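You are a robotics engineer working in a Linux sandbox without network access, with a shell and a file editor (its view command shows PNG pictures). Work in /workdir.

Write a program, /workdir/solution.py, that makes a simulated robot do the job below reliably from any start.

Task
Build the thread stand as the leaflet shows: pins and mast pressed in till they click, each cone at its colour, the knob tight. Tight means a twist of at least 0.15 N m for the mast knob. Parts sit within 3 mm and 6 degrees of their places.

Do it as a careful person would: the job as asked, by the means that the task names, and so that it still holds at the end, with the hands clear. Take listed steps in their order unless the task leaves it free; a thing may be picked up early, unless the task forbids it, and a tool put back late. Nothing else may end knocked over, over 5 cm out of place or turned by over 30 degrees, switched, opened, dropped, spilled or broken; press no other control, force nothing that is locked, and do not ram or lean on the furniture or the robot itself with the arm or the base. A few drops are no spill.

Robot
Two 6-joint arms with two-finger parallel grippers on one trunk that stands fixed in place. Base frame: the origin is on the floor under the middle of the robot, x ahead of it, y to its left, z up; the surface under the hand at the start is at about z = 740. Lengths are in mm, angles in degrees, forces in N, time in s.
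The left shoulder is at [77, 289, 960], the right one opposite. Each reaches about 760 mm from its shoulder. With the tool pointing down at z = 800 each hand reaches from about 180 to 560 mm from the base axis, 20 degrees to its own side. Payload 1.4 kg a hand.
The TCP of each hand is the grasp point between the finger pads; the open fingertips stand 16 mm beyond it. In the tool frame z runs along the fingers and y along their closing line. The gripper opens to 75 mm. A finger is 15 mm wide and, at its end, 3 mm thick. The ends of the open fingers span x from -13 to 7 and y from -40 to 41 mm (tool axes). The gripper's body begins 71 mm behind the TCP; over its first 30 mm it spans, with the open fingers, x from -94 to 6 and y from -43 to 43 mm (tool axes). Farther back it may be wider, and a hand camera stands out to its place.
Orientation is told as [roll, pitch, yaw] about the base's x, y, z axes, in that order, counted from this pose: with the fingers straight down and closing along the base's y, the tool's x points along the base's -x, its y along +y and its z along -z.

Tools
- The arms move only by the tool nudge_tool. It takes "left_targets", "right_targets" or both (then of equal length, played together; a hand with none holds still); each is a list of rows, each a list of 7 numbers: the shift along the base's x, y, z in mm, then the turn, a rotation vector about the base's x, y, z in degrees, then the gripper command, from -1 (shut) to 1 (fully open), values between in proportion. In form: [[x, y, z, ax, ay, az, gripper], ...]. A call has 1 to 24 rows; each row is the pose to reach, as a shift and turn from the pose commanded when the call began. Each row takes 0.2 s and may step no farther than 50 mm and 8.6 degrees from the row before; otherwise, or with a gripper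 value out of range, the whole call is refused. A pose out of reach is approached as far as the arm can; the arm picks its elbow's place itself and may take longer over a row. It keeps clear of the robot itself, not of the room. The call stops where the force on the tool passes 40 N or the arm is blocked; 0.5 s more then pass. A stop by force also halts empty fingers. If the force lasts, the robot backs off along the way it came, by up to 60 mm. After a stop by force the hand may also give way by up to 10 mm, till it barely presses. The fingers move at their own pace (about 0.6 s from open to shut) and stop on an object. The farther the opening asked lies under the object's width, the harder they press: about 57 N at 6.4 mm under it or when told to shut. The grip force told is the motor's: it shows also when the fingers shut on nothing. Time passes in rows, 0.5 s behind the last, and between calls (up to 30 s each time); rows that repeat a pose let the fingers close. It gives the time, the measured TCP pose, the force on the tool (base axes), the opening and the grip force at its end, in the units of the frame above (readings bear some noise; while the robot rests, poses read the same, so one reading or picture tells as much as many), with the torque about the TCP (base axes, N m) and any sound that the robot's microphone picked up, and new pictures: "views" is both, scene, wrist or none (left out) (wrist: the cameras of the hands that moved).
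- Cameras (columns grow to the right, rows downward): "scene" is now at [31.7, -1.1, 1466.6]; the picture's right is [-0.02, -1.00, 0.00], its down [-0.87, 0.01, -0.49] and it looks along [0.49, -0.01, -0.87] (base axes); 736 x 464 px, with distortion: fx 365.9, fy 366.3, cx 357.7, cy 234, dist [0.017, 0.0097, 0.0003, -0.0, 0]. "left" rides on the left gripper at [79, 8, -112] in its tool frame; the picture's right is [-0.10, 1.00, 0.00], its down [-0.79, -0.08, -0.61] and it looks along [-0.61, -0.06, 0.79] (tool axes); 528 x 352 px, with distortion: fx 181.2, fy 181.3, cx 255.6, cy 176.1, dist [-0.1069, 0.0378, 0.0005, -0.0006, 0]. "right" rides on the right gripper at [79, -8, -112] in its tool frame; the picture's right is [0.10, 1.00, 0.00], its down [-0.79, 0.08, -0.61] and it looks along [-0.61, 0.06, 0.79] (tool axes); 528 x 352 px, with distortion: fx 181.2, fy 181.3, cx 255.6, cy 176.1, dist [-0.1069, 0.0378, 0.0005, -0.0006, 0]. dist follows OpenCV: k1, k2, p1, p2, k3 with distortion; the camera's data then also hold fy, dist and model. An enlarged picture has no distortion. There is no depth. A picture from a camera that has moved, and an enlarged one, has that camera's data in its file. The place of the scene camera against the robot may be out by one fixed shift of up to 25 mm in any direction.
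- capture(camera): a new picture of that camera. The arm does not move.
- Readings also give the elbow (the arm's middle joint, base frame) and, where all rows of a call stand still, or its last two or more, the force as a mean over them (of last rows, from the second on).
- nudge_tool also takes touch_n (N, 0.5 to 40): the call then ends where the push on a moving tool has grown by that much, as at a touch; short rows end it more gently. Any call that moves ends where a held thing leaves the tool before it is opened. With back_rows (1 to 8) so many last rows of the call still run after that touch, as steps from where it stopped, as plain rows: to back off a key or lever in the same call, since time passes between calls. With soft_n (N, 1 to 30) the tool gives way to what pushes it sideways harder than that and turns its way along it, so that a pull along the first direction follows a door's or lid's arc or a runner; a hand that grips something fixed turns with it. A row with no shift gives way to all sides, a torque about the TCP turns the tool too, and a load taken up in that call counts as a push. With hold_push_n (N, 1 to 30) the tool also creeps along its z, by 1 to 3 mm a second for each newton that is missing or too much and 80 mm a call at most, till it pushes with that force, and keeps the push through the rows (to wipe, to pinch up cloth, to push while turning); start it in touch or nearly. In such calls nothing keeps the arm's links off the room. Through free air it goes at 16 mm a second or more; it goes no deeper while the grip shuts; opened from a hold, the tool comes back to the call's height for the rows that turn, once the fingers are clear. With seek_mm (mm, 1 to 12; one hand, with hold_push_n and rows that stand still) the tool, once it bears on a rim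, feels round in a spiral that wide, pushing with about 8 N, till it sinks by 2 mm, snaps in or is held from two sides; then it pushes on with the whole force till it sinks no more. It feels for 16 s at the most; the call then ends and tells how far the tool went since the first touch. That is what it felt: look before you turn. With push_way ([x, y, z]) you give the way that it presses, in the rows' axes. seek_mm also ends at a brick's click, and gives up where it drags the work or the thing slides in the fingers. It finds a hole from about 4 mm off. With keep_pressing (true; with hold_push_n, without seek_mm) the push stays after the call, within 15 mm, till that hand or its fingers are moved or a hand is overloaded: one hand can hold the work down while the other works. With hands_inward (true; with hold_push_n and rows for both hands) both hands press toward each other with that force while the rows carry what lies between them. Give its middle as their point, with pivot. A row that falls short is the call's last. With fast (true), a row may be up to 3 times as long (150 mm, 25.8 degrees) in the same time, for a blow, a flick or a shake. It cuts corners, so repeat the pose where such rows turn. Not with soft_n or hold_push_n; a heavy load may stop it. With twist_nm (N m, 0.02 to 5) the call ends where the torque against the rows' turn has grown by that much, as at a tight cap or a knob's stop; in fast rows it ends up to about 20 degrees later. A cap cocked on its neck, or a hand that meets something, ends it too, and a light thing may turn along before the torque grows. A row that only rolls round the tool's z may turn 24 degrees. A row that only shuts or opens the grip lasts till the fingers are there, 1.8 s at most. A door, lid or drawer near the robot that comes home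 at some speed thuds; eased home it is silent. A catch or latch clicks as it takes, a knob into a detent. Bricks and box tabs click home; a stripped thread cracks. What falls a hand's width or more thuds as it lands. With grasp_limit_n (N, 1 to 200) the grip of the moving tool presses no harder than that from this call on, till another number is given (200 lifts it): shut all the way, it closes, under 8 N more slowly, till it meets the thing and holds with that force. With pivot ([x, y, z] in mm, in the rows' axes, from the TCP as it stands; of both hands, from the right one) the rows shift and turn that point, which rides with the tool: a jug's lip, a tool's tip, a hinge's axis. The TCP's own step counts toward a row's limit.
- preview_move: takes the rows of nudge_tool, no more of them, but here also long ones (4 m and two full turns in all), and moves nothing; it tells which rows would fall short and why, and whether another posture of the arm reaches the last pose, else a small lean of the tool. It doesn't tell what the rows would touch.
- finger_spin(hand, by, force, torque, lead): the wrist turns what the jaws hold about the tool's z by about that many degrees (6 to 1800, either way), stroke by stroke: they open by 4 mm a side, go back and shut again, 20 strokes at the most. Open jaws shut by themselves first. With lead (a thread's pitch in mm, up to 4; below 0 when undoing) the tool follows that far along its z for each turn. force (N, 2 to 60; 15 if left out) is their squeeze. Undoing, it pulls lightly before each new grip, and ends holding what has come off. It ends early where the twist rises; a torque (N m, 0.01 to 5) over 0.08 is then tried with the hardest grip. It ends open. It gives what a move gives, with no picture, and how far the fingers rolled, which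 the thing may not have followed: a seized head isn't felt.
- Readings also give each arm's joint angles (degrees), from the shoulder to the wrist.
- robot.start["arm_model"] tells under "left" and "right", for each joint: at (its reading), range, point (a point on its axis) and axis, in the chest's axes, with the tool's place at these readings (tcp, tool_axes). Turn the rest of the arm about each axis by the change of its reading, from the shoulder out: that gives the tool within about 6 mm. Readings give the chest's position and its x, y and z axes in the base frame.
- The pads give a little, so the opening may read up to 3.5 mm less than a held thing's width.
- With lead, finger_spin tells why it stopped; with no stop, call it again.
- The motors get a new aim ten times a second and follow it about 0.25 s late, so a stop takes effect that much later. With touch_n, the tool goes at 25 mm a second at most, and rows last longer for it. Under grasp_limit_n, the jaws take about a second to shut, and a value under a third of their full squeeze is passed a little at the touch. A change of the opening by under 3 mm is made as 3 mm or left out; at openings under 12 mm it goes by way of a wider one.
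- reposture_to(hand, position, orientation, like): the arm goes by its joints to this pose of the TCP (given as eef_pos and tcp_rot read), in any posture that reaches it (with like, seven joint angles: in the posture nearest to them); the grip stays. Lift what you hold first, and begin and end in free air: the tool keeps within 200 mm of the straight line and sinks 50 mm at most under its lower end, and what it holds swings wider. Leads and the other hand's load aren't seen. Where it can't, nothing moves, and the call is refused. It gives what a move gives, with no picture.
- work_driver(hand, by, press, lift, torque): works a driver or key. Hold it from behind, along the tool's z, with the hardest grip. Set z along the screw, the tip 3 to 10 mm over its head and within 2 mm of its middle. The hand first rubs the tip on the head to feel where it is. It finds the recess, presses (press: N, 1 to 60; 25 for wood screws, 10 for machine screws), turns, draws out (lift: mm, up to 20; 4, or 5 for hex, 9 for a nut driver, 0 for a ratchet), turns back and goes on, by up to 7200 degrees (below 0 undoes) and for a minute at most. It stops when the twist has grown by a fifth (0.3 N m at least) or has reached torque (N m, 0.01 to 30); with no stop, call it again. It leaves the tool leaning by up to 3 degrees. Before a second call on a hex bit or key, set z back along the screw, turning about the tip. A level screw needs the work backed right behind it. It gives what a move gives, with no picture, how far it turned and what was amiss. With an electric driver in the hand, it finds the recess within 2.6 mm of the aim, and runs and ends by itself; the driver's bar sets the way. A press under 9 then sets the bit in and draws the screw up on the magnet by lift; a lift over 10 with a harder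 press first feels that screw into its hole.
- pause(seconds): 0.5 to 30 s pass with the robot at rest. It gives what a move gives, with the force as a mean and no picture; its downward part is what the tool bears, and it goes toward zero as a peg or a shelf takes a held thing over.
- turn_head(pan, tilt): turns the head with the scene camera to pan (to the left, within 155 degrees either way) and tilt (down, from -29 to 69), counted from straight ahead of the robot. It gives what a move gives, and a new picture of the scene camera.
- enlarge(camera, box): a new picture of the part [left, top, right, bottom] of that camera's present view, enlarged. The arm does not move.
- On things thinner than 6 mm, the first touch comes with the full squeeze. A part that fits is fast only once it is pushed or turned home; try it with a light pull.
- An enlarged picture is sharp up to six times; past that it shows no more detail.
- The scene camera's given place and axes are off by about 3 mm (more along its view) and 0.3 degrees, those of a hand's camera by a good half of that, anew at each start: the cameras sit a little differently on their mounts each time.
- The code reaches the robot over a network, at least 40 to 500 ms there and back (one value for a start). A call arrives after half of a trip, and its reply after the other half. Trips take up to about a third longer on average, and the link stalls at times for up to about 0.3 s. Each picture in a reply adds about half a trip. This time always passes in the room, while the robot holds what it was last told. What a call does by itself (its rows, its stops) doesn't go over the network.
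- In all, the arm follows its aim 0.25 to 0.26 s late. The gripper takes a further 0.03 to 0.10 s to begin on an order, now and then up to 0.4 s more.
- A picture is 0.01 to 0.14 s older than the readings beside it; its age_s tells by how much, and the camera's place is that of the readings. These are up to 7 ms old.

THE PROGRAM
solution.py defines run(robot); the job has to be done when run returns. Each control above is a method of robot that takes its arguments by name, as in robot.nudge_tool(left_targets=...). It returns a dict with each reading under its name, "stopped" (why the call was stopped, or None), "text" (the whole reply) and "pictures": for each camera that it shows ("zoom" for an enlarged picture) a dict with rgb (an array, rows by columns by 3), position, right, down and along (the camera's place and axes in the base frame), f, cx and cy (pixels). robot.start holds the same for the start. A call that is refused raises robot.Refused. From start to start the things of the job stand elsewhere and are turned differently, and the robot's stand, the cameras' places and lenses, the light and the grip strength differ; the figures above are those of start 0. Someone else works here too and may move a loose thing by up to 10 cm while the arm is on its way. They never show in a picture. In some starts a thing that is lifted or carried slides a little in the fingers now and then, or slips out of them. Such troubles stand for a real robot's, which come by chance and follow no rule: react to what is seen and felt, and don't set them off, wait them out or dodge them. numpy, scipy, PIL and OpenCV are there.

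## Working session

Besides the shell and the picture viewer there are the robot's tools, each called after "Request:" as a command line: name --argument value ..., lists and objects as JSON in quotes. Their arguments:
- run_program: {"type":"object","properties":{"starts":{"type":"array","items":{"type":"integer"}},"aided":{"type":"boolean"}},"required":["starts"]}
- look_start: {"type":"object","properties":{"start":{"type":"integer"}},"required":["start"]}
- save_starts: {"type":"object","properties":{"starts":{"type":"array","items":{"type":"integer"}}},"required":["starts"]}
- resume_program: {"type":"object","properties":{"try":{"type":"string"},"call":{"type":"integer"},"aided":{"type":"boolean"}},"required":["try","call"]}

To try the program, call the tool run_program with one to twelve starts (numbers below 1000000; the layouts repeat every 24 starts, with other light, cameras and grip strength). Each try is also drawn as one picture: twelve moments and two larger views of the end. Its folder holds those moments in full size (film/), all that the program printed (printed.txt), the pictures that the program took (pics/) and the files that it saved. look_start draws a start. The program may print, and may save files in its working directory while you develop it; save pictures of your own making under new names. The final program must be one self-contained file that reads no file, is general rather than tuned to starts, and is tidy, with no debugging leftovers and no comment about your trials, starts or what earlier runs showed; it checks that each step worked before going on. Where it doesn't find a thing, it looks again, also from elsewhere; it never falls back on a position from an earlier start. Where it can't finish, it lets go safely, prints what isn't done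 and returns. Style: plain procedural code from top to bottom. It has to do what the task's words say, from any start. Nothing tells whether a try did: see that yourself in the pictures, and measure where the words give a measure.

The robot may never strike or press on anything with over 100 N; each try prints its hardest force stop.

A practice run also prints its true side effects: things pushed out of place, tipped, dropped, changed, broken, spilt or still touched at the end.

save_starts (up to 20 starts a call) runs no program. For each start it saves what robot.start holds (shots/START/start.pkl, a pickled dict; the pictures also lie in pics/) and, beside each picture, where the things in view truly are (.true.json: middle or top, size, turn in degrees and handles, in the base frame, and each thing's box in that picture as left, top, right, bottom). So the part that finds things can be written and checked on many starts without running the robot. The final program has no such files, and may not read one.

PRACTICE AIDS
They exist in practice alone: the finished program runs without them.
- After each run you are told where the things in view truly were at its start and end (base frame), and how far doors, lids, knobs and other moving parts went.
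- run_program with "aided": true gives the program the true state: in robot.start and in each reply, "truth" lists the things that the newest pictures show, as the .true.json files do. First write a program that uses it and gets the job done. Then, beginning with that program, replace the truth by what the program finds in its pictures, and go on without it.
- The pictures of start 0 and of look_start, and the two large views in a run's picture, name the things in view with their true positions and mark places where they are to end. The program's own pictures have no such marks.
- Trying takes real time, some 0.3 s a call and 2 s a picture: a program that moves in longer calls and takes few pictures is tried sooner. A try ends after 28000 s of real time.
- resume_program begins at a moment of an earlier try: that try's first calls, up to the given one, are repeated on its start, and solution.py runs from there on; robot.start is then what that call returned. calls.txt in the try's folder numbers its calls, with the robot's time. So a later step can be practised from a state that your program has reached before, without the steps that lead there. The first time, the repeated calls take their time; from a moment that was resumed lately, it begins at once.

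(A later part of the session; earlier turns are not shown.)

```bash
cd /workdir/dev; cat src/05_dev.py src/10_head.py src/20_arms.py
```

```text
import pickle, time
import numpy as np, cv2
np.set_printoptions(precision=1, suppress=True, linewidth=220)
LOGF = []
def log(*a):
    if not LOGF: LOGF.append(open('log.txt', 'w'))
    t = S.get('reading', {}).get('time', 0)
    print(f'[{S.get("calls",0)} {t:.0f}s]', *[round(float(x), 2) if isinstance(x, (float, np.floating)) else x for x in a], file=LOGF[0], flush=True)
def dump(name, view, *edge_sets):
    im = np.ascontiguousarray(view['rgb'][:, :, ::-1])
    for k, e in enumerate(edge_sets):
        if len(e):
            for p in project(view, e[:, :3]): cv2.circle(im, tuple(np.round(np.clip(p,-999,9999)).astype(int)), 1 if k else 0, [(255, 0, 255), (0, 255, 0), (0, 0, 255)][k % 3], -1)
    cv2.imwrite(f'{S.get("calls",0):04d}_{name}.jpg', im, [1, 88])
def drawn(thing, view, pose=None):
    t = thing if pose is None else dict(thing, pose=pose)
    e = placed(outline(t, view['pose'][0], 3), t['pose']); return e[visible(view, e, [thing])]
def pack(v):
    if v is None: return None
    if 'jpg' not in v: v['jpg'] = cv2.imencode('.jpg', v['rgb'], [1, 96])[1]
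    if 'news' in v and 'newspng' not in v: v['newspng'] = cv2.imencode('.png', (v['news'] * 100 + 50).round().astype(np.uint8))[1]
    if 'blocked' in v and 'png' not in v: v['png'] = cv2.imencode('.png', v['blocked'])[1]
    return {k: x for k, x in v.items() if k not in ('image', 'hsv', 'even', 'rgb', 'blocked', 'news')}
def unpack(v):
    if v is None: return None
    v = dict(v); v['rgb'] = cv2.imdecode(v['jpg'], 1); v['image'] = cv2.GaussianBlur(v['rgb'].astype(np.float32) / 255, (0, 0), .6)
    v['blocked'] = cv2.imdecode(v['png'], 0) if 'png' in v else hand_mask(v) if v.get('camera') in HANDS and not isinstance(S[v['camera']]['holds'], int) else np.zeros(v['rgb'].shape[:2], np.uint8)
    if 'newspng' in v: v['news'] = (cv2.imdecode(v['newspng'], 0).astype(np.float32) - 50) / 100
    return v
def keep(name, view, **more):
    ix = lambda t: next((i for i, p in enumerate(S['parts']) if p is t), None)
    light = lambda t: {k: (pack(x) if k == 'view' else x) for k, x in t.items()}
    st = {k: S[k] for k in S if k not in ('robot', 'truth', 'second')}
    st['fixed'] = [light(t) for t in S['fixed']]; st['parts'] = [light(t) for t in S['parts']]; st['head'] = pack(S['head']); st['overview'] = pack(S.get('overview'))
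    if 'backdrop' in st: st['backdrop'] = cv2.imencode('.jpg', (st['backdrop'] * 255).round().astype(np.uint8), [1, 98])[1]; st['vacant'] = cv2.imencode('.png', np.atleast_2d(st['vacant']).astype(np.uint8))[1]
    st['reading'] = {k: x for k, x in S['reading'].items() if k not in ('pictures', 'arm_model')}
    for h in HANDS: st[h] = dict(S[h], holds=ix(S[h]['holds']), lens=pack(S[h]['lens']))
    if 'thing' in more: more['thing'] = ix(more['thing'])
    if 'second' in more: more['second'] = pack(more['second'])
    pickle.dump(dict(S=st, view=pack(view), **more), open(f'{S.get("calls",0):04d}_{name}.pkl', 'wb'))
def restore(data, robot=None):
    d = pickle.load(open(data, 'rb')) if isinstance(data, str) else pickle.loads(data); S.clear(); S.update(d['S']); S['head'] = unpack(S['head']); S['overview'] = unpack(S.get('overview'))
    if 'backdrop' in S: S['backdrop'] = cv2.imdecode(S['backdrop'], 1).astype(np.float32) / 255; S['vacant'] = cv2.imdecode(S['vacant'], 0).astype(np.float32)
    for t in S['fixed']:
        if t['kind'] == 'plate': t.update(kind='chest', pose=((shoulder('left') + shoulder('right')) / 2 - [32, 0, 180], EYE3))
    for t in S['fixed'] + S['parts']:
        t['view'] = unpack(t.get('view'))
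        for k, x in dict(first=None, last_seen=None, missed_at=None, handled=False, home=False, done=False, failures=[], hunts=0, placings=0, bumped=False).items(): t.setdefault(k, x)
    for h in HANDS: S[h]['lens'] = unpack(S[h]['lens']); S[h]['holds'] = None if S[h]['holds'] is None else S['parts'][S[h]['holds']]
    S['second'] = unpack(d.get('second'))
    if robot is not None: S['robot'] = Spy(robot)
    return unpack(d['view']), (S['parts'][d['thing']] if d.get('thing') is not None else None)
def note(what, *a):
    if what in ('settle', 'travel', 'say', 'odd'): log(what, *a)
    if what == 'locate':
        view, edges, spread, x, share, count = a
        log('locate', view['camera'], 'WIDE' if spread > 1 else '', x, share, count)
    if what == 'located' and not a[0]['located']: log('locate FAILED'); dump('nolocate', a[0], marks_in(a[0]))
    if what == 'before':
        name, thing, views = a; S['was'] = thing['pose']
        keep(name, views[0], thing=thing, **({'second': views[1]} if name == 'held' and len(views) > 1 else {}))
    if what == 'after':
        name, thing, views, share, hand = a; t = inverse(tool(hand)) if name == 'held' else (np.zeros(3), EYE3)
        log(name, tint_of(thing), difference(compose(t, thing['pose']), compose(t, S['was'])), share, 'ev', evidence(views[0], thing), 'w', opening(hand))
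        for k, view in enumerate(views[:1 + (name == 'held')]): dump(name + 'H' * k, view, drawn(thing, view, S['was']), drawn(thing, view))
    if what == 'state': state(*a)
    if what == 'look':
        hand, thing = a
        if thing['kind'] in STEEL: p = held_pose(hand); v = close_up(hand, p[0], 30); dump('gauge', v, drawn(thing, v, p))
    if what == 'press':
        hand, force, goal, give = a; r = S['reading']; q = read_angles(hand)
        state(hand, f'press {force}', goal)
        _, J = jacobian(lambda x: difference(forward(hand, x), forward(hand, q)), q)
        tau = np.degrees(J[:3].T @ r[hand + '_force']) / 1000 + J[3:].T @ r[hand + '_ft_torque']
        log('   lead', joints(hand, S[hand]['command'])[0] - q, 'tau', tau, 'off', q - joints_for(hand, goal)[0])
    if what == 'plan':
        m = a[0]; h = m['hand']
        one = lambda t: f"tilt {np.degrees(np.arccos(-t[1][2,2])):.0f} margin {reach_margin(h,t):.0f} J {joints_for(h,t)[0].round()}"
        log('==== PLAN', tint_of(m['thing']), h, m['cost'], 'from', (m['thing']['pose'][0] - S['base'][0]).round(), 'up' if is_upright(m['thing']) else 'LYING', 'to', (m['place'][0] - S['base'][0]).round(), 'last' if m['last'] else 'VIA', 'grip', compose(inverse(m['thing']['pose']), m['take'])[0], one(m['take']), '>', one(m['give']), f'cpu {time.process_time():.0f}')
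    if what == 'found':
        thing, view, score = a; log('found', tint_of(thing), score, *([(thing['pose'][0] - S['base'][0]).round(), thing['pose'][1][:, 2]] if thing['pose'] else []))
    if what == 'view':
        name, view, things = a; dump(name, view, *[np.vstack([drawn(t, view) for t in things if t['pose'] is not None] + [np.zeros((0, 12))])]); keep(name, view)
class Spy:
    def __init__(s, robot): s.r = robot; s.start = robot.start; s.Refused = robot.Refused
    def __getattr__(s, name):
        def call(**kw):
            S['calls'] = S.get('calls', 0) + 1
            r = getattr(s.r, name)(**kw)
            if name == 'nudge_tool':
                with open('trace.pkl', 'ab') as f: pickle.dump((S['calls'], kw, {k: x for k, x in r.items() if k not in ('pictures', 'text', 'truth')}, {h: (S[h]['command'], S[h]['shoulder']) for h in HANDS}), f)
            if 'truth' in r: S['truth'] = r['truth']
            known = ('time', 'left_', 'right_', 'chest', 'head', 'left joints', 'right joints')
            extra = [l for l in r['text'].split('\n') if not l.startswith(known)]
            if name != 'enlarge' and (extra or r['stopped']): log('  SAYS', name, r['stopped'], '|', ' | '.join(l for l in extra if not r['stopped'] or r['stopped'] not in l))
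            return r
        return call
def state(hand, tag='', goal=None):
    r = S['reading']; t = tool(hand)
    log(tag, hand, 'at', t[0], 'miss' if goal else '', difference(t, goal) if goal else '', 'F', r[hand + '_force'], 'T', r[hand + '_ft_torque'], 'w', r[hand + '_gripper_width'], 'g', r[hand + '_grip_force'])
"""Builds the thread stand of the leaflet with two soft arms.

Everything is measured in pictures.  The head camera finds the base and the parts; the hand cameras
find the base again and so tell where the hands truly are, which the motors' readings do not.
Lengths are in mm, angles in degrees.
"""
import contextlib
import functools
import itertools

import cv2
import numpy as np
from scipy.linalg import block_diag
from scipy.ndimage import gaussian_filter1d

UP = np.array([0., 0., 1.])
EYE3 = np.eye(3)
DOWN = np.diag([-1., 1., -1.])
HANDS = ('left', 'right')

# Heights of the table, the mat on it and the top of the stand's base.
TABLE, MAT, DECK = 740., 751., 769.
PIN_HOLES = (122., 52., -52., -122.)

# The state of a run: the robot, its last reading, both arms and all that has been found.
S = {}


class Trouble(Exception):
    """A step did not work out."""


# ---------------------------------------------------------------- geometry

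def turn(vector):
    return cv2.Rodrigues(np.radians(np.asarray(vector, float)))[0]


def turn_of(matrix):
    return np.degrees(cv2.Rodrigues(np.asarray(matrix, float))[0].ravel())


def length(vector):
    return float(np.linalg.norm(vector))


def unit(vector):
    return vector / max(length(vector), 1e-9)


def heading(vector):
    return float(np.degrees(np.arctan2(vector[1], vector[0])))


def wrapped(angle, period=360.):
    return (angle + period / 2) % period - period / 2


def about_z(angle):
    return turn([0, 0, angle])


def leaning(yaw, tilt):
    """The tool pointing down, its tip swung outward by tilt toward the direction yaw."""
    return about_z(yaw) @ turn([0, -tilt, 0]) @ DOWN


def swing(start, end):
    """The shortest turn that brings one direction onto another."""
    axis = np.cross(start, end)
    return turn(unit(axis) * np.degrees(np.arctan2(length(axis), start @ end)))


def compose(a, b):
    """A pose is a place and three axes; both may be stacks of many."""
    return a[0] + (a[1] @ np.asarray(b[0], float)[..., None])[..., 0], a[1] @ b[1]


def inverse(a):
    back = np.swapaxes(a[1], -1, -2)
    return -(back @ a[0][..., None])[..., 0], back


def stacked(poses):
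    return np.array([pose[0] for pose in poses]), np.array([pose[1] for pose in poses])


def raised(pose, height):
    return pose[0] + height * UP, pose[1]


def shifted(pose, shift):
    return pose[0] + shift, pose[1]


def between(a, b, share):
    return a[0] + share * (b[0] - a[0]), turn(share * turn_of(b[1] @ a[1].T)) @ a[1]


def difference(a, b):
    """The shift and the turn that lead from pose b to pose a."""
    return np.r_[a[0] - b[0], turn_of(a[1] @ b[1].T)]


def displaced(pose, step):
    return pose[0] + step[:3], turn(step[3:]) @ pose[1]


def jacobian(function, x, step=1e-3):
    value = function(x)
    return value, np.stack([(function(x + step * e) - value) / step for e in np.eye(len(x))], -1)


# ---------------------------------------------------------------- the arms

UPPER_ARM, FOREARM, FOREARM_BEND, WRIST = 264., 252.24, 13.76, 74.
TCP_FROM_WRIST = np.array([44., 0., 166.3])
JOINT_LOW = np.array([-140., -80., 2., -88., 2., -118.])
JOINT_HIGH = np.array([140., 115., 175., 88., 178., 118.])
JOINT_PLAY = np.array([.05, .27, .12, .52, .52, .55])

# Spread of the errors of a reading: six joint offsets, a shift, the camera's mount (shift and turn)
# and a remainder (shift and turn) that holds only near the present posture.
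ERROR_SPREAD = np.array([.6, .6, .6, 3, 3, 3, 15, 15, 15, .4, .4, .4, .3, .3, .3, .7, .7, .7, .17, .17, .17])

# What play in the joints or a load can add to that remainder.
SLACK = np.r_[np.zeros(15), 3, 3, 3, .8, .8, .8]


def side_of(hand):
    return 1. if hand == 'right' else -1.


def other(hand):
    return 'left' if hand == 'right' else 'right'


def shoulder(hand):
    return S[hand]['shoulder']


def joints(hand, pose):
    """The joint angles for a read pose, and how far the arm is stretched between shoulder and wrist."""
    side = side_of(hand)
    x, y, z = np.moveaxis(pose[0] - pose[1] @ TCP_FROM_WRIST - shoulder(hand), -1, 0)
    azimuth = np.arctan2(y, x)
    ahead, left, up = np.moveaxis(pose[1], (-2, -1), (0, 1))
    outward = np.cos(azimuth) * ahead + np.sin(azimuth) * left
    across = np.cos(azimuth) * left - np.sin(azimuth) * ahead
    sway = -np.arcsin(np.clip(across[2], -1, 1))
    pitch = np.arctan2(outward[2], up[2]) % (2 * np.pi)
    roll = np.arctan2(across[0], across[1])
    out, high = np.hypot(x, y) - 20 - WRIST * np.sin(pitch), z - WRIST * np.cos(pitch)
    stretch = np.hypot(out, high)
    bend = np.arccos(np.clip((stretch ** 2 - UPPER_ARM ** 2 - FOREARM ** 2) / (2 * UPPER_ARM * FOREARM), -1, 1))
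    lift = np.arctan2(out, high) - np.arctan2(FOREARM * np.sin(bend), UPPER_ARM + FOREARM * np.cos(bend))
    elbow = bend + np.radians(FOREARM_BEND)
    angles = [side * azimuth, lift, elbow, pitch - lift - elbow, np.pi / 2 + side * sway, side * roll]
    return np.degrees(np.stack(angles, -1)), stretch


def forward(hand, angles):
    side = side_of(hand)
    slopes = np.radians([angles[1], angles[1] + angles[2] - FOREARM_BEND, angles[1:4].sum()])
    links = np.array([UPPER_ARM, FOREARM, WRIST])
    plane = about_z(side * angles[0])
    axes = plane @ turn([0, angles[1:4].sum(), 0]) @ turn([side * (angles[4] - 90), 0, 0]) @ about_z(side * angles[5])
    wrist = shoulder(hand) + plane @ [20 + links @ np.sin(slopes), 0, links @ np.cos(slopes)]
    return wrist + axes @ TCP_FROM_WRIST, axes


def true_of(hand, read, errors=None):
    """Where the tool truly is at a read pose."""
    e = S[hand]['errors'] if errors is None else errors
    place, axes = forward(hand, joints(hand, read)[0] + e[:6])
    return displaced((place + e[6:9] + axes @ e[9:12], axes @ turn(e[12:15])), e[15:])


def joints_for(hand, true):
    """The joint readings at which the tool truly has a pose, and the arm's stretch there."""
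    e = S[hand]['errors']
    place, axes = displaced(true, -e[15:])
    axes = axes @ turn(-e[12:15])
    angles, stretch = joints(hand, (place - e[6:9] - axes @ e[9:12], axes))
    return angles - e[:6], stretch


def reach_margin(hand, true):
    """What is left to the arm's limits at a pose, in mm of stretch or thirds of a degree."""
    angles, stretch = joints_for(hand, true)
    angular = 3 * np.minimum(angles - JOINT_LOW, JOINT_HIGH - angles).min(-1)
    return np.minimum(np.minimum(512 - stretch, stretch - 170), angular)


def reading(hand):
    roll, pitch, yaw = S['reading'][hand + '_tcp_rot']
    axes = about_z(yaw) @ turn([0, pitch, 0]) @ turn([roll, 0, 0]) @ DOWN
    return np.array(S['reading'][hand + '_eef_pos'], float), axes


def tool(hand):
    return true_of(hand, reading(hand))


def opening(hand):
    return float(S['reading'][hand + '_gripper_width'])


def start_arms():
    for hand in HANDS:
        start = S['robot'].start
        picture = start['pictures'][hand]
        read = reading(hand)
        axis = np.array(start['chest position'], float) + start['arm_model'][hand]['point'][0]
        S[hand] = dict(
            shoulder=np.array([axis[0], axis[1], start['chest position'][2]]), command=read, grip=1., holds=None,
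            lost=False, errors=np.zeros(21), doubt=np.diag(ERROR_SPREAD ** 2), checked_at=None, lens=picture,
            mount=compose(inverse(read), camera_pose(picture)))


def read_angles(hand):
    return joints(hand, reading(hand))[0]


def send(hand, reads, grips=None, views='none', **options):
    """Plays read poses, 24 rows to a call, till something stops the hand; returns the last reply."""
    arm = S[hand]
    grips = [arm['grip']] * len(reads) if grips is None else grips
    for first in range(0, len(reads), 24):
        last = min(first + 24, len(reads)) - 1
        rows = [[float(v) for v in (*difference(reads[k], arm['command']), grips[k])] for k in range(first, last + 1)]
        S['reading'] = reply = S['robot'].nudge_tool(**{hand + '_targets': rows}, views=views, **options)
        S['heard'] += reply['text'].partition('heard:')[2].partition('\n')[0]
        arm['command'], arm['grip'] = reads[last], grips[last]
        if reply['stopped'] or 'out of reach' in reply['text']:
            arm['command'] = reading(hand)
            arm['lost'] = arm['lost'] or 'left the tool' in (reply['stopped'] or '')
            break
    return reply


def rows_to(start, end, shift=48., angle=8.3):
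    step = difference(end, start)
    count = int(np.ceil(max(length(step[:3]) / shift, length(step[3:]) / angle, 1e-6)))
    return [between(start, end, (k + 1) / count) for k in range(count)]


def drive(hand, postures, rest=1, **options):
    """Commands one set of joint angles after the other, and repeats the last."""
    reads = [S[hand]['command']]
    for angles in postures:
        reads += rows_to(reads[-1], forward(hand, angles))
    return send(hand, reads[1:] + reads[-1:] * rest, **options)


def move(hand, *poses, shift=38., **options):
    """Moves through true poses, with a little more for the joints' friction; returns why it stopped."""
    path = [tool(hand)]
    for pose in poses:
        path += rows_to(path[-1], pose, shift, 7.)
    angles = joints_for(hand, stacked(path))[0]
    return drive(hand, angles[1:] + JOINT_PLAY * np.clip(np.diff(angles, axis=0) / .1, -1, 1), **options)['stopped']


def anchor(hand):
    """In free air the command cannot lie farther off than the joints' friction allows; returns the rest, taken as sag."""
    angles = read_angles(hand)
    lead = joints(hand, S[hand]['command'])[0] - angles
    allowed = np.clip(lead, -JOINT_PLAY, JOINT_PLAY)
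    S[hand]['command'] = forward(hand, angles + allowed)
    return lead - allowed


def is_hindered():
    """Whether the last move fell short of a pose out of reach, or had the forearm leaning on something."""
    return any(words in S['reading']['text'] for words in ('out of reach', 'leant on'))


def miss_of(hand, goal, point):
    """The way from a point of the tool to where a pose would have it."""
    return compose(goal, (point, EYE3))[0] - compose(tool(hand), (point, EYE3))[0]


def joint_slopes(hand, angles, point):
    """How a point of the tool moves with each joint, in mm a degree."""
    return jacobian(lambda a: compose(forward(hand, a), (point, EYE3))[0], angles)[1]


def settle(hand, goal, within=1., point=(0, 0, 0), along=UP, tries=12):
    """Creeps up to a true pose till a point of the tool is near a line through its place, or the tool touches.

    The wrist's joints stick too much for small steps, so these are left to the first three.
    Where the arm stays behind by more than it can sag, something is in its way and the push is taken back.
    """
    behind = np.zeros(6)
    for attempt in range(tries):
        behind += anchor(hand)
        angles, miss = read_angles(hand), miss_of(hand, goal, point)
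        slopes = joint_slopes(hand, angles, point)
        if length(slopes @ behind) > 18:
            note('say', 'WOUND UP', behind, slopes @ behind)  #DEV
            drive(hand, [angles - behind], rest=2)
            anchor(hand)
            break
        askew = length(difference(goal, tool(hand))[3:]) > 1.2 + attempt / 10
        if length(miss - miss[2] * along) < within + attempt / 15 and abs(miss[2]) < 1.5 + attempt / 10 and not askew:
            break
        way = joints_for(hand, goal)[0] - angles if askew else np.r_[.8 * np.linalg.solve(slopes[:, :3], miss), 0, 0, 0]
        target = angles + way + JOINT_PLAY * np.clip(way / .1, -1, 1)
        if drive(hand, [target], rest=2, touch_n=10)['stopped'] or is_hindered():
            break
    note('settle', hand, attempt, miss - miss[2] * along, miss[2], difference(goal, tool(hand))[3:])  #DEV


def grip_for(width):
    return float(np.clip(width / 37.5 - 1, -1, 1))


def set_opening(hand, width, **options):
    return send(hand, [S[hand]['command']] * 2, [grip_for(width)] * 2, **options)
```

```bash
cd /workdir/dev; cat src/30_cameras.py src/40_shapes.py
```

```text
# ---------------------------------------------------------------- cameras and edges

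GREY = np.array([.33, .34, .33])


def camera_pose(picture):
    axes = np.stack([picture['right'], picture['down'], picture['along']], 1)
    u, _, v = np.linalg.svd(axes)
    return np.array(picture['position'], float), u @ v


def project(view, points, pose=None):
    place, axes = view['pose'] if pose is None else pose
    local = (np.asarray(points, float) - place) @ axes
    depth = np.maximum(local[..., 2], 1.)
    x, y = local[..., 0] / depth, local[..., 1] / depth
    if 'dist' in view:
        r2 = np.minimum(x * x + y * y, 4.)
        k = 1 + r2 * (view['dist'][0] + r2 * view['dist'][1])
        x, y = k * x, k * y
    return np.stack([view['f'] * x + view['cx'], view.get('fy', view['f']) * y + view['cy']], -1)


def in_view(view, points, border=4):
    height, width = view['rgb'].shape[:2]
    pixels = project(view, points)
    ray = np.asarray(points, float) - view['pose'][0]
    ahead = ray @ view['pose'][1][:, 2] > .4 * np.linalg.norm(ray, axis=-1)
    return ahead & (pixels >= border).all(-1) & (pixels <= [width - 1 - border, height - 1 - border]).all(-1)


def on_level(view, pixels, height):
    """The points at a height that pixels of an undistorted view show."""
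    pixels = np.asarray(pixels, float)
    local = np.concatenate([(pixels - [view['cx'], view['cy']]) / view['f'], np.ones(pixels.shape[:-1] + (1,))], -1)
    rays = local @ view['pose'][1].T
    return view['pose'][0] + rays * ((height - view['pose'][0][2]) / np.minimum(rays[..., 2], -.02))[..., None]


def view_of(picture, camera):
    """A picture with its camera's true pose, as far as that is known."""
    view = dict(picture, camera=camera, cx=picture['cx'] - .5, cy=picture['cy'] - .5,
                image=cv2.GaussianBlur(picture['rgb'].astype(np.float32) / 255, (0, 0), .6))
    if camera == 'scene':
        view['pose'] = displaced(camera_pose(picture), S['head_error'])
    else:
        view['pose'] = compose(tool(camera), S[camera]['mount'])
    view['blocked'] = hand_mask(view)
    return view


def lens_of(camera):
    return S['head'] if camera == 'scene' else S[camera]['lens']


def enlarged(camera, box=None):
    """A sharp picture of a box of a camera's view, or of all of it."""
    height, width = lens_of(camera)['rgb'].shape[:2]
    left, top, right, bottom = (0, 0, width - 1, height - 1) if box is None else box
    wide = min(max(right - left, (bottom - top) * width / height, width / 6), width - 1)
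    high = wide * (height - 1) / (width - 1)
    x = np.clip((left + right - wide) / 2, 0, width - 1 - wide)
    y = np.clip((top + bottom - high) / 2, 0, height - 1 - high)
    reply = S['robot'].enlarge(camera=camera, box=[float(v) for v in (x, y, x + wide, y + high)])
    return view_of(reply['pictures']['zoom'], camera)


def close_up(camera, points, margin=10.):
    """A sharp picture that just shows the points, with a margin in mm round them."""
    lens = lens_of(camera)
    pose = displaced(camera_pose(lens), S['head_error']) if camera == 'scene' else compose(tool(camera), S[camera]['mount'])
    points = np.atleast_2d(points)
    pixels = project(lens, points, pose)
    spare = margin * lens['f'] / np.linalg.norm(points - pose[0], axis=1).min()
    return enlarged(camera, np.r_[pixels.min(0) - spare, pixels.max(0) + spare])


# An edge sample is a row: its point, the way out of the shape, the way along the edge, and the colour
# step expected on the way out (zeros: any step).

def line_edge(start, end, outward, spacing, step=(0, 0, 0)):
    start, end = np.asarray(start, float), np.asarray(end, float)
    count = max(2, int(length(end - start) / spacing))
    points = start + ((np.arange(count) + .7) / (count + .4))[:, None] * (end - start)
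    return np.c_[points, np.tile(np.r_[outward, unit(end - start), step], (count, 1))]


def box_edges(x0, x1, y0, y1, z, spacing, step=(0, 0, 0)):
    return np.vstack([line_edge((x0, y0, z), (x1, y0, z), (0, -1, 0), spacing, step),
                      line_edge((x1, y0, z), (x1, y1, z), (1, 0, 0), spacing, step),
                      line_edge((x1, y1, z), (x0, y1, z), (0, 1, 0), spacing, step),
                      line_edge((x0, y1, z), (x0, y0, z), (-1, 0, 0), spacing, step)])


def ring_edge(centre, radius, count, step=(0, 0, 0)):
    angles = (np.arange(count) + .5) * 2 * np.pi / count
    outward = np.c_[np.cos(angles), np.sin(angles), np.zeros(count)]
    return np.c_[centre + radius * outward, outward, np.cross(UP, outward), np.tile(step, (count, 1))]


def placed(edges, pose):
    place, axes = pose
    return np.c_[edges[:, :3] @ axes.T + place, edges[:, 3:6] @ axes.T, edges[:, 6:9] @ axes.T, edges[:, 9:]]


def edge_normals(view, edges, pose=None):
    pixels = project(view, edges[:, :3], pose)
    along = project(view, edges[:, :3] + .05 * edges[:, 6:9], pose) - pixels
    outward = project(view, edges[:, :3] + .05 * edges[:, 3:6], pose) - pixels
    normals = np.c_[along[:, 1], -along[:, 0]] / np.maximum(np.linalg.norm(along, axis=1), 1e-9)[:, None]
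    return pixels, normals * np.where((normals * outward).sum(1) < 0, -1, 1)[:, None]


def find_edges(view, edges, reach, pose=None):
    """Looks across each edge sample, by up to reach pixels: the pixels found, their normals, which were."""
    pixels, normals = edge_normals(view, edges, pose)
    offsets = np.arange(-np.ceil(reach) - 2, np.ceil(reach) + 2.1, .5)
    spots = (pixels[:, None] + offsets[:, None] * normals[:, None]).astype(np.float32)
    colours = cv2.remap(view['image'], spots[..., 0], spots[..., 1], cv2.INTER_LINEAR, borderMode=cv2.BORDER_REPLICATE)
    slopes = 2 * gaussian_filter1d(colours, max(1.6, reach / 5), axis=1, order=1)
    signed = edges[:, 9:].any(1)[:, None]
    strength = np.where(signed, (slopes * edges[:, None, 9:]).sum(2), .6 * np.linalg.norm(slopes, axis=2))
    before, here, after = strength[:, 3:-5], strength[:, 4:-4], strength[:, 5:-3]
    score = np.where((here >= before) & (here > after) & (here > .008), np.sqrt(np.abs(here)), 0)
    best = (score * np.exp(-.5 * (offsets[4:-4] / reach) ** 2)).argmax(1)
    rows = np.arange(len(edges))
    a, b, c = before[rows, best], here[rows, best], after[rows, best]
    offset = offsets[4:-4][best] + np.clip(.25 * (a - c) / np.minimum(a - 2 * b + c, -1e-9), -.5, .5)
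    return pixels + offset[:, None] * normals, normals, score[rows, best] > 0


def fit_edges(scenes, prior, reaches, start=None):
    """Fits numbers with a prior spread (a covariance) to edges in pictures.

    scenes(x) lists (view, edges, camera pose); the reaches are pixels of the sharpest view.  Returns the numbers,
    what the pictures alone tell of them (an information matrix), and the share and the number of the samples
    that lie on an edge.
    """
    stiffness = np.linalg.inv(prior)
    x = np.zeros(len(prior)) if start is None else np.array(start, float)
    told, good = 0 * prior, np.zeros(0, bool)
    for reach in reaches:
        shown = [scene for scene in scenes(x) if len(scene[1])]
        if not shown:
            break
        sizes = [view['f'] / np.linalg.norm(edges[:, :3] - pose[0], axis=1).min() for view, edges, pose in shown]
        found = [find_edges(view, edges, max(1.5, reach * size / max(sizes)), pose)
                 for (view, edges, pose), size in zip(shown, sizes)]
        pixels, normals, seen = (np.concatenate(part) for part in zip(*found))

        def misses(numbers):
            drawn = np.vstack([project(view, edges[:, :3], pose) for view, edges, pose in scenes(numbers)])
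            return ((drawn - pixels) * normals).sum(1)

        miss, slope = jacobian(misses, x)
        scale = max(.35, reach / 4)
        step = np.zeros(len(x))
        for _ in range(6):
            weight = seen / (1 + ((miss + slope @ step) / scale) ** 2) / (2.5 * scale) ** 2
            told = slope.T * weight @ slope
            step = -np.linalg.solve(told + stiffness, slope.T * weight @ miss + stiffness @ x)
        x = x + step
        good = seen & (np.abs(miss + slope @ step) < 1.)
    return x, told, float(good.mean()) if len(good) else 0., int(good.sum())


# ---------------------------------------------------------------- shapes

# A thing is a dict with its kind and its pose: the middle of its foot, and its axes with z along it.
# It is made of pieces, each from one height to another: round with two radii, or square with two half sides.
SHAPES = {
    'pin': (('round', 0, 2.5, 2.8, 4), ('round', 2.5, 74, 4, 4), ('round', 74, 82, 4, 1.5)),
    'disc': (('round', 0, 4.8, 24.8, 24.8),),
    'holder': (('round', 0, 9.5, 12.5, 12.5), ('round', 9.5, 30.2, 12.5, 9.5)),
    'cone': (('round', 0, 75, 24.15, 17.4), ('round', 75, 85, 9.8, 9.5)),
    'mast': (('square', 0, 1.5, 3.7, 5.7), ('square', 1.5, 160.3, 5, 7), ('square', 160.3, 165, 4, 4),
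             ('round', 165, 176.5, 3, 3)),
    'bar': (('square', 0, 8, 9, 138),),
    'knob': (('round', 0, 6, 7, 7), ('round', 6, 16.3, 12.7, 12.7), ('round', 16.3, 19.3, 11.5, 7.9)),
    'base': (('square', 0, 18, 45.5, 158),),
    'rack': (('square', 0, 20.4, 14, 82),),
    'block': (('square', 0, 23, 18, 20),),
    'pedestal': (('round', 0, 7, 20, 20),),
    'trestle': (('square', 0, 7, 18, 6),),
    'cleats': (('square', 0, 10, 54, 166),),
    'mat': (('square', 0, 11, 174, 374),),
    'leaflet': (('square', 0, 302, 1, 212),),
    'chest': (('square', 0, 80, 150, 415),),
    'shoulder': (('round', 0, 160, 75, 75),),
}

# The mouths of the holes in a thing: at which height, how far along y, and their radius.
MOUTHS = {
    'disc': ((0, 0, 4.8), (4.8, 0, 4.8)),
    'holder': ((0, 0, 4.4), (30.2, 0, 4.4)),
    'cone': ((0, 0, 14), (85, 0, 7.2)),
    'bar': tuple((z, y, 3.6) for z in (0, 8) for y in PIN_HOLES),
    'knob': ((0, 0, 3.2),),
}


def distance_to(thing, points):
    """How far points lie outside a thing (inside: below zero)."""
    local = (points - thing['pose'][0]) @ thing['pose'][1]
    x, y, z = np.abs(local[..., 0]), np.abs(local[..., 1]), local[..., 2]
    distance = np.inf
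    for form, low, high, a, b in SHAPES[thing['kind']]:
        if form == 'round':
            across = np.hypot(x, y) - np.interp(z, (low, high), (a, b))
        else:
            across = np.hypot(np.maximum(x - a, 0), np.maximum(y - b, 0)) + np.minimum(np.maximum(x - a, y - b), 0)
        along = np.maximum(low - z, z - high)
        outside = np.hypot(np.maximum(across, 0), np.maximum(along, 0))
        distance = np.minimum(distance, outside + np.minimum(np.maximum(across, along), 0))
    return distance


def height_of(kind):
    return SHAPES[kind][-1][2]


def is_round(kind):
    return SHAPES[kind][0][0] == 'round'


@functools.cache
def hull_points(kind):
    """Points all over the outside of a thing, in its own axes."""
    points = []
    for form, low, high, a, b in SHAPES[kind]:
        for share in np.linspace(0, 1, 2 + int((high - low) / 25)):
            z = low + share * (high - low)
            if form == 'round':
                points += list(ring_edge(z * UP, a + share * (b - a), 16 if a > 5 else 8)[:, :3])
            else:
                points += [(x, y, z) for x in (-a, a) for y in np.linspace(-b, b, 2 + int(b / 10))]
    return np.array(points, float)


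@functools.cache
def size_of(kind):
    """The radius of a ball that holds a thing."""
    return float(np.linalg.norm(hull_points(kind) - height_of(kind) / 2 * UP, axis=1).max())


def hull_of(thing):
    return hull_points(thing['kind']) @ thing['pose'][1].T + thing['pose'][0]


def point_of(thing, height):
    return thing['pose'][0] + thing['pose'][1][:, 2] * height


def middle_of(thing):
    return point_of(thing, height_of(thing['kind']) / 2)


def outline(thing, eye, spacing):
    """The edges of a thing that show from a place, in its own axes."""
    kind, eye = thing['kind'], (eye - thing['pose'][0]) @ thing['pose'][1]
    edges = []
    for form, low, high, a, b in SHAPES[kind]:
        if form == 'square':
            edges += [box_edges(-a, a, -b, b, z, spacing) for z in (low, high)]
            edges += [line_edge((x, y, low), (x, y, high), (x, y, 0), spacing) for x in (-a, a) for y in (-b, b)]
            continue
        edges += [ring_edge(z * UP, radius, 4 + int(6.3 * radius / spacing)) for z, radius in ((low, a), (high, b))
                  if kind in ('cone', 'knob') or z in (0, height_of(kind))]
        facing = (a + (b - a) / (high - low) * (eye[2] - low)) / max(length(eye[:2]), 1e-6)
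        for side in (-1, 1) if abs(facing) < 1 else ():
            out = about_z(heading(eye) + side * np.degrees(np.arccos(facing)))[:, 0]
            edges.append(line_edge(a * out + low * UP, b * out + high * UP, out, spacing))
    edges += [ring_edge(np.array([0, y, z]), radius, 4 + int(6.3 * radius / spacing)) for z, y, radius in MOUTHS.get(kind, ())]
    edges = np.vstack(edges)
    rays = eye - edges[:, :3]
    steps = 2 * size_of(kind) * .65 ** np.arange(12)[:, None] / np.linalg.norm(rays, axis=1)[:, None, None]
    depth = distance_to(dict(kind=kind, pose=(np.zeros(3), EYE3)), edges[:, None, :3] + steps * rays[:, None])
    return edges[depth.min(1) > -.12]


# A finger's sections from its tip back: z, the least x and the thickness (tool axes).
FINGER = np.array([(16, -9, 3), (0, -18, 7), (-20, -30, 14), (-42, -48, 24), (-60, -56, 26)], float)

# A finger's outline as its hand's camera sees it: lines from point to point, and the way out along y.
FINGER_OUTLINE = (((4.8, 3.8, 14.8), (4.8, 7.9, -8.2), 1), ((4.8, 9.5, -13.2), (4.8, 15.8, -28.2), 1),
                  ((4.8, 0, 14.8), (-5.7, 0, 14.8), -1), ((-5.7, 0, 14.8), (-25.3, 0, -10.2), -1))

# Boxes round the gripper's body, the wrist and the hand's camera: from and to along the tool's x, y and z.
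HAND_BOXES = (((-94, 6), (-55, 55), (-115, -60)), ((-90, 2), (-48, 48), (-240, -115)),
              ((0, 105), (-32, 32), (-145, -90)))


def finger_points(width):
    """Points all over the two fingers, in the tool's axes."""
    points = []
    for z in (16, 8, 0, -10, -20, -31, -42, -52, -60):
        low, thick = (np.interp(-z, -FINGER[:, 0], FINGER[:, k]) for k in (1, 2))
        points += [(x, y + width / 2, z) for x in np.linspace(low, 5, 2 + int(-low / 15)) for y in (0, thick)]
    return np.array(points), np.array(points) * [1, -1, 1]


def hand_balls(hand):
    """Balls (x, y, z, radius) in the tool's axes that cover the shut hand, and how each goes along as it opens."""
    lens, axes = S[hand]['mount']
    camera = lens - 11 * axes[:, 2]
    body = [(x, y, -73, 12) for x in (-84, -64, -44, -24, -4) for y in (-42, -14, 14, 42)]
    body += [(-44, 0, -112, 32), (-44, 0, -150, 34), (-44, 0, -185, 45), (-85, 0, -105, 18), (*camera, 19)]
    body += [(x, camera[1], -124, 10) for x in (5, 25, 45, 65)]
    fingers = finger_points(0)
    balls = np.vstack([np.c_[np.vstack(fingers), np.zeros(2 * len(fingers[0]))], body])
    return balls, np.r_[np.repeat([.5, -.5], len(fingers[0])), np.zeros(len(body))]


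def forearm_points(hand, poses):
    """Points along the forearm, the wrist and the motor that stands out from it, for a stack of the tool's poses."""
    first, second, third, fourth = np.radians(joints_for(hand, poses)[0].T[:4])
    pitch = second + third + fourth
    slopes = np.stack([second, second + third - np.radians(FOREARM_BEND), pitch, pitch - np.pi / 2], 1)
    links = [(UPPER_ARM, FOREARM * share, 0, 0) for share in (.4, .6, .8, 1)]
    links = np.array(links + [(UPPER_ARM, FOREARM, WRIST, 0), (UPPER_ARM, FOREARM, WRIST - 10, 55)]).T
    out, azimuth = 20 + np.sin(slopes) @ links, side_of(hand) * first[:, None]
    points = np.stack([out * np.cos(azimuth), out * np.sin(azimuth), np.cos(slopes) @ links], -1)
    return points + shoulder(hand) + S[hand]['errors'][6:9]


def gaps(points, radii, things, far=40.):
    """For each row of balls, the least gap to any of the things, up to far."""
    least = np.full(len(points), float(far))
    low, high = points.min(1) - radii.max() - far, points.max(1) + radii.max() + far
    for thing in things:
        hull = hull_of(thing)
        rows = np.flatnonzero((low < hull.max(0)).all(1) & (high > hull.min(0)).all(1))
        offsets = np.abs(points[rows] - (hull.max(0) + hull.min(0)) / 2) - np.ptp(hull, axis=0) / 2
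        row, column = np.nonzero(np.maximum(np.maximum(offsets[..., 0], offsets[..., 1]), offsets[..., 2]) < radii + far)
        np.minimum.at(least, rows[row], distance_to(thing, points[rows[row], column]) - radii[column])
    return least


def arm_points(hand, poses, widths):
    """The balls of a hand and its forearm in the room, for a stack of poses: their middles and their radii."""
    balls, spread = hand_balls(hand)
    points = balls[:, :3] @ np.swapaxes(poses[1], 1, 2) + poses[0][:, None]
    points += spread[:, None] * (np.reshape(widths, (-1, 1)) * poses[1][:, :, 1])[:, None]
    forearm = forearm_points(hand, poses)
    return np.concatenate([points, forearm], 1), np.r_[balls[:, 3], np.full(forearm.shape[1], 40.)]


def standing_things(without=()):
    held = [S[hand]['holds'] for hand in HANDS]
    return [thing for thing in S['fixed'] + S['parts']
            if thing['pose'] is not None and not any(thing is t for t in (*without, *held))]


def held_pose(hand, tool_pose=None):
    return compose(tool(hand) if tool_pose is None else tool_pose, S[hand]['holds']['in_hand'])


def bulk(hand, poses):
    """The balls of a hand, its forearm and its load, for a stack of poses: their middles and their radii."""
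    points, radii = arm_points(hand, poses, max(opening(hand), 37.5 * (S[hand]['grip'] + 1)))
    held = S[hand]['holds']
    if held is None:
        return points, radii
    load = hull_of(dict(held, pose=held['in_hand'])) @ np.swapaxes(poses[1], 1, 2) + poses[0][:, None]
    return np.concatenate([points, load], 1), np.r_[radii, np.zeros(load.shape[1])]


def hand_mask(view):
    """Marks the pixels that a hand covers: the camera's own, or for the head camera one that holds a thing."""
    mask = np.zeros(view['rgb'].shape[:2], np.uint8)
    for hand in HANDS:
        own = view['camera'] == hand
        if own or (view['camera'] == 'scene' and S[hand]['holds'] is not None):
            eye = S[hand]['mount'] if own else compose(inverse(tool(hand)), view['pose'])
            boxes = [list(itertools.product(*box)) for box in HAND_BOXES[:1 if own else 3]]
            for piece in (*finger_points(opening(hand)), *boxes):
                corners = np.clip(project(view, piece, eye), -9000, 9000)
                cv2.fillConvexPoly(mask, cv2.convexHull(corners.astype(np.int32)), 1)
            mask = cv2.dilate(mask, np.ones((int(4 * view['f'] / length(eye[0])) | 1,) * 2, np.uint8))
    return mask


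def hidden(view, points, without=()):
    """Which points other things or a hand hide in a view."""
    eye = view['pose'][0]
    rays = eye - points
    far = np.linalg.norm(rays, axis=1)
    rays = rays / far[:, None]
    things = [thing for thing in standing_things(without) if thing['kind'] in (*RESTS, 'base')]
    things += [dict(kind=S[hand]['holds']['kind'], pose=held_pose(hand)) for hand in HANDS
               if S[hand]['holds'] is not None and not any(S[hand]['holds'] is t for t in without)]
    covered = np.zeros(len(points), bool)
    for thing in things:
        size = size_of(thing['kind'])
        closest = ((middle_of(thing) - points) * rays).sum(1)
        near = np.linalg.norm(points + closest[:, None] * rays - middle_of(thing), axis=1) < size + 2
        if near.any():
            steps = np.clip(closest[near, None] + np.arange(-size, size + 3, 3.), 4, far[near, None])
            gaps = distance_to(thing, points[near, None] + steps[..., None] * rays[near, None]).min(1)
            covered[near] |= gaps < (-.5 if thing['kind'] in ('base', 'disc') else 1.)
    u, v = np.clip(project(view, points), 0, np.array(view['blocked'].shape[::-1]) - 1).astype(int).T
    return covered | (view['blocked'][v, u] > 0)


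def visible(view, edges, without=()):
    keep = in_view(view, edges[:, :3])
    keep[keep] = ~hidden(view, edges[keep, :3], without)
    return keep
```

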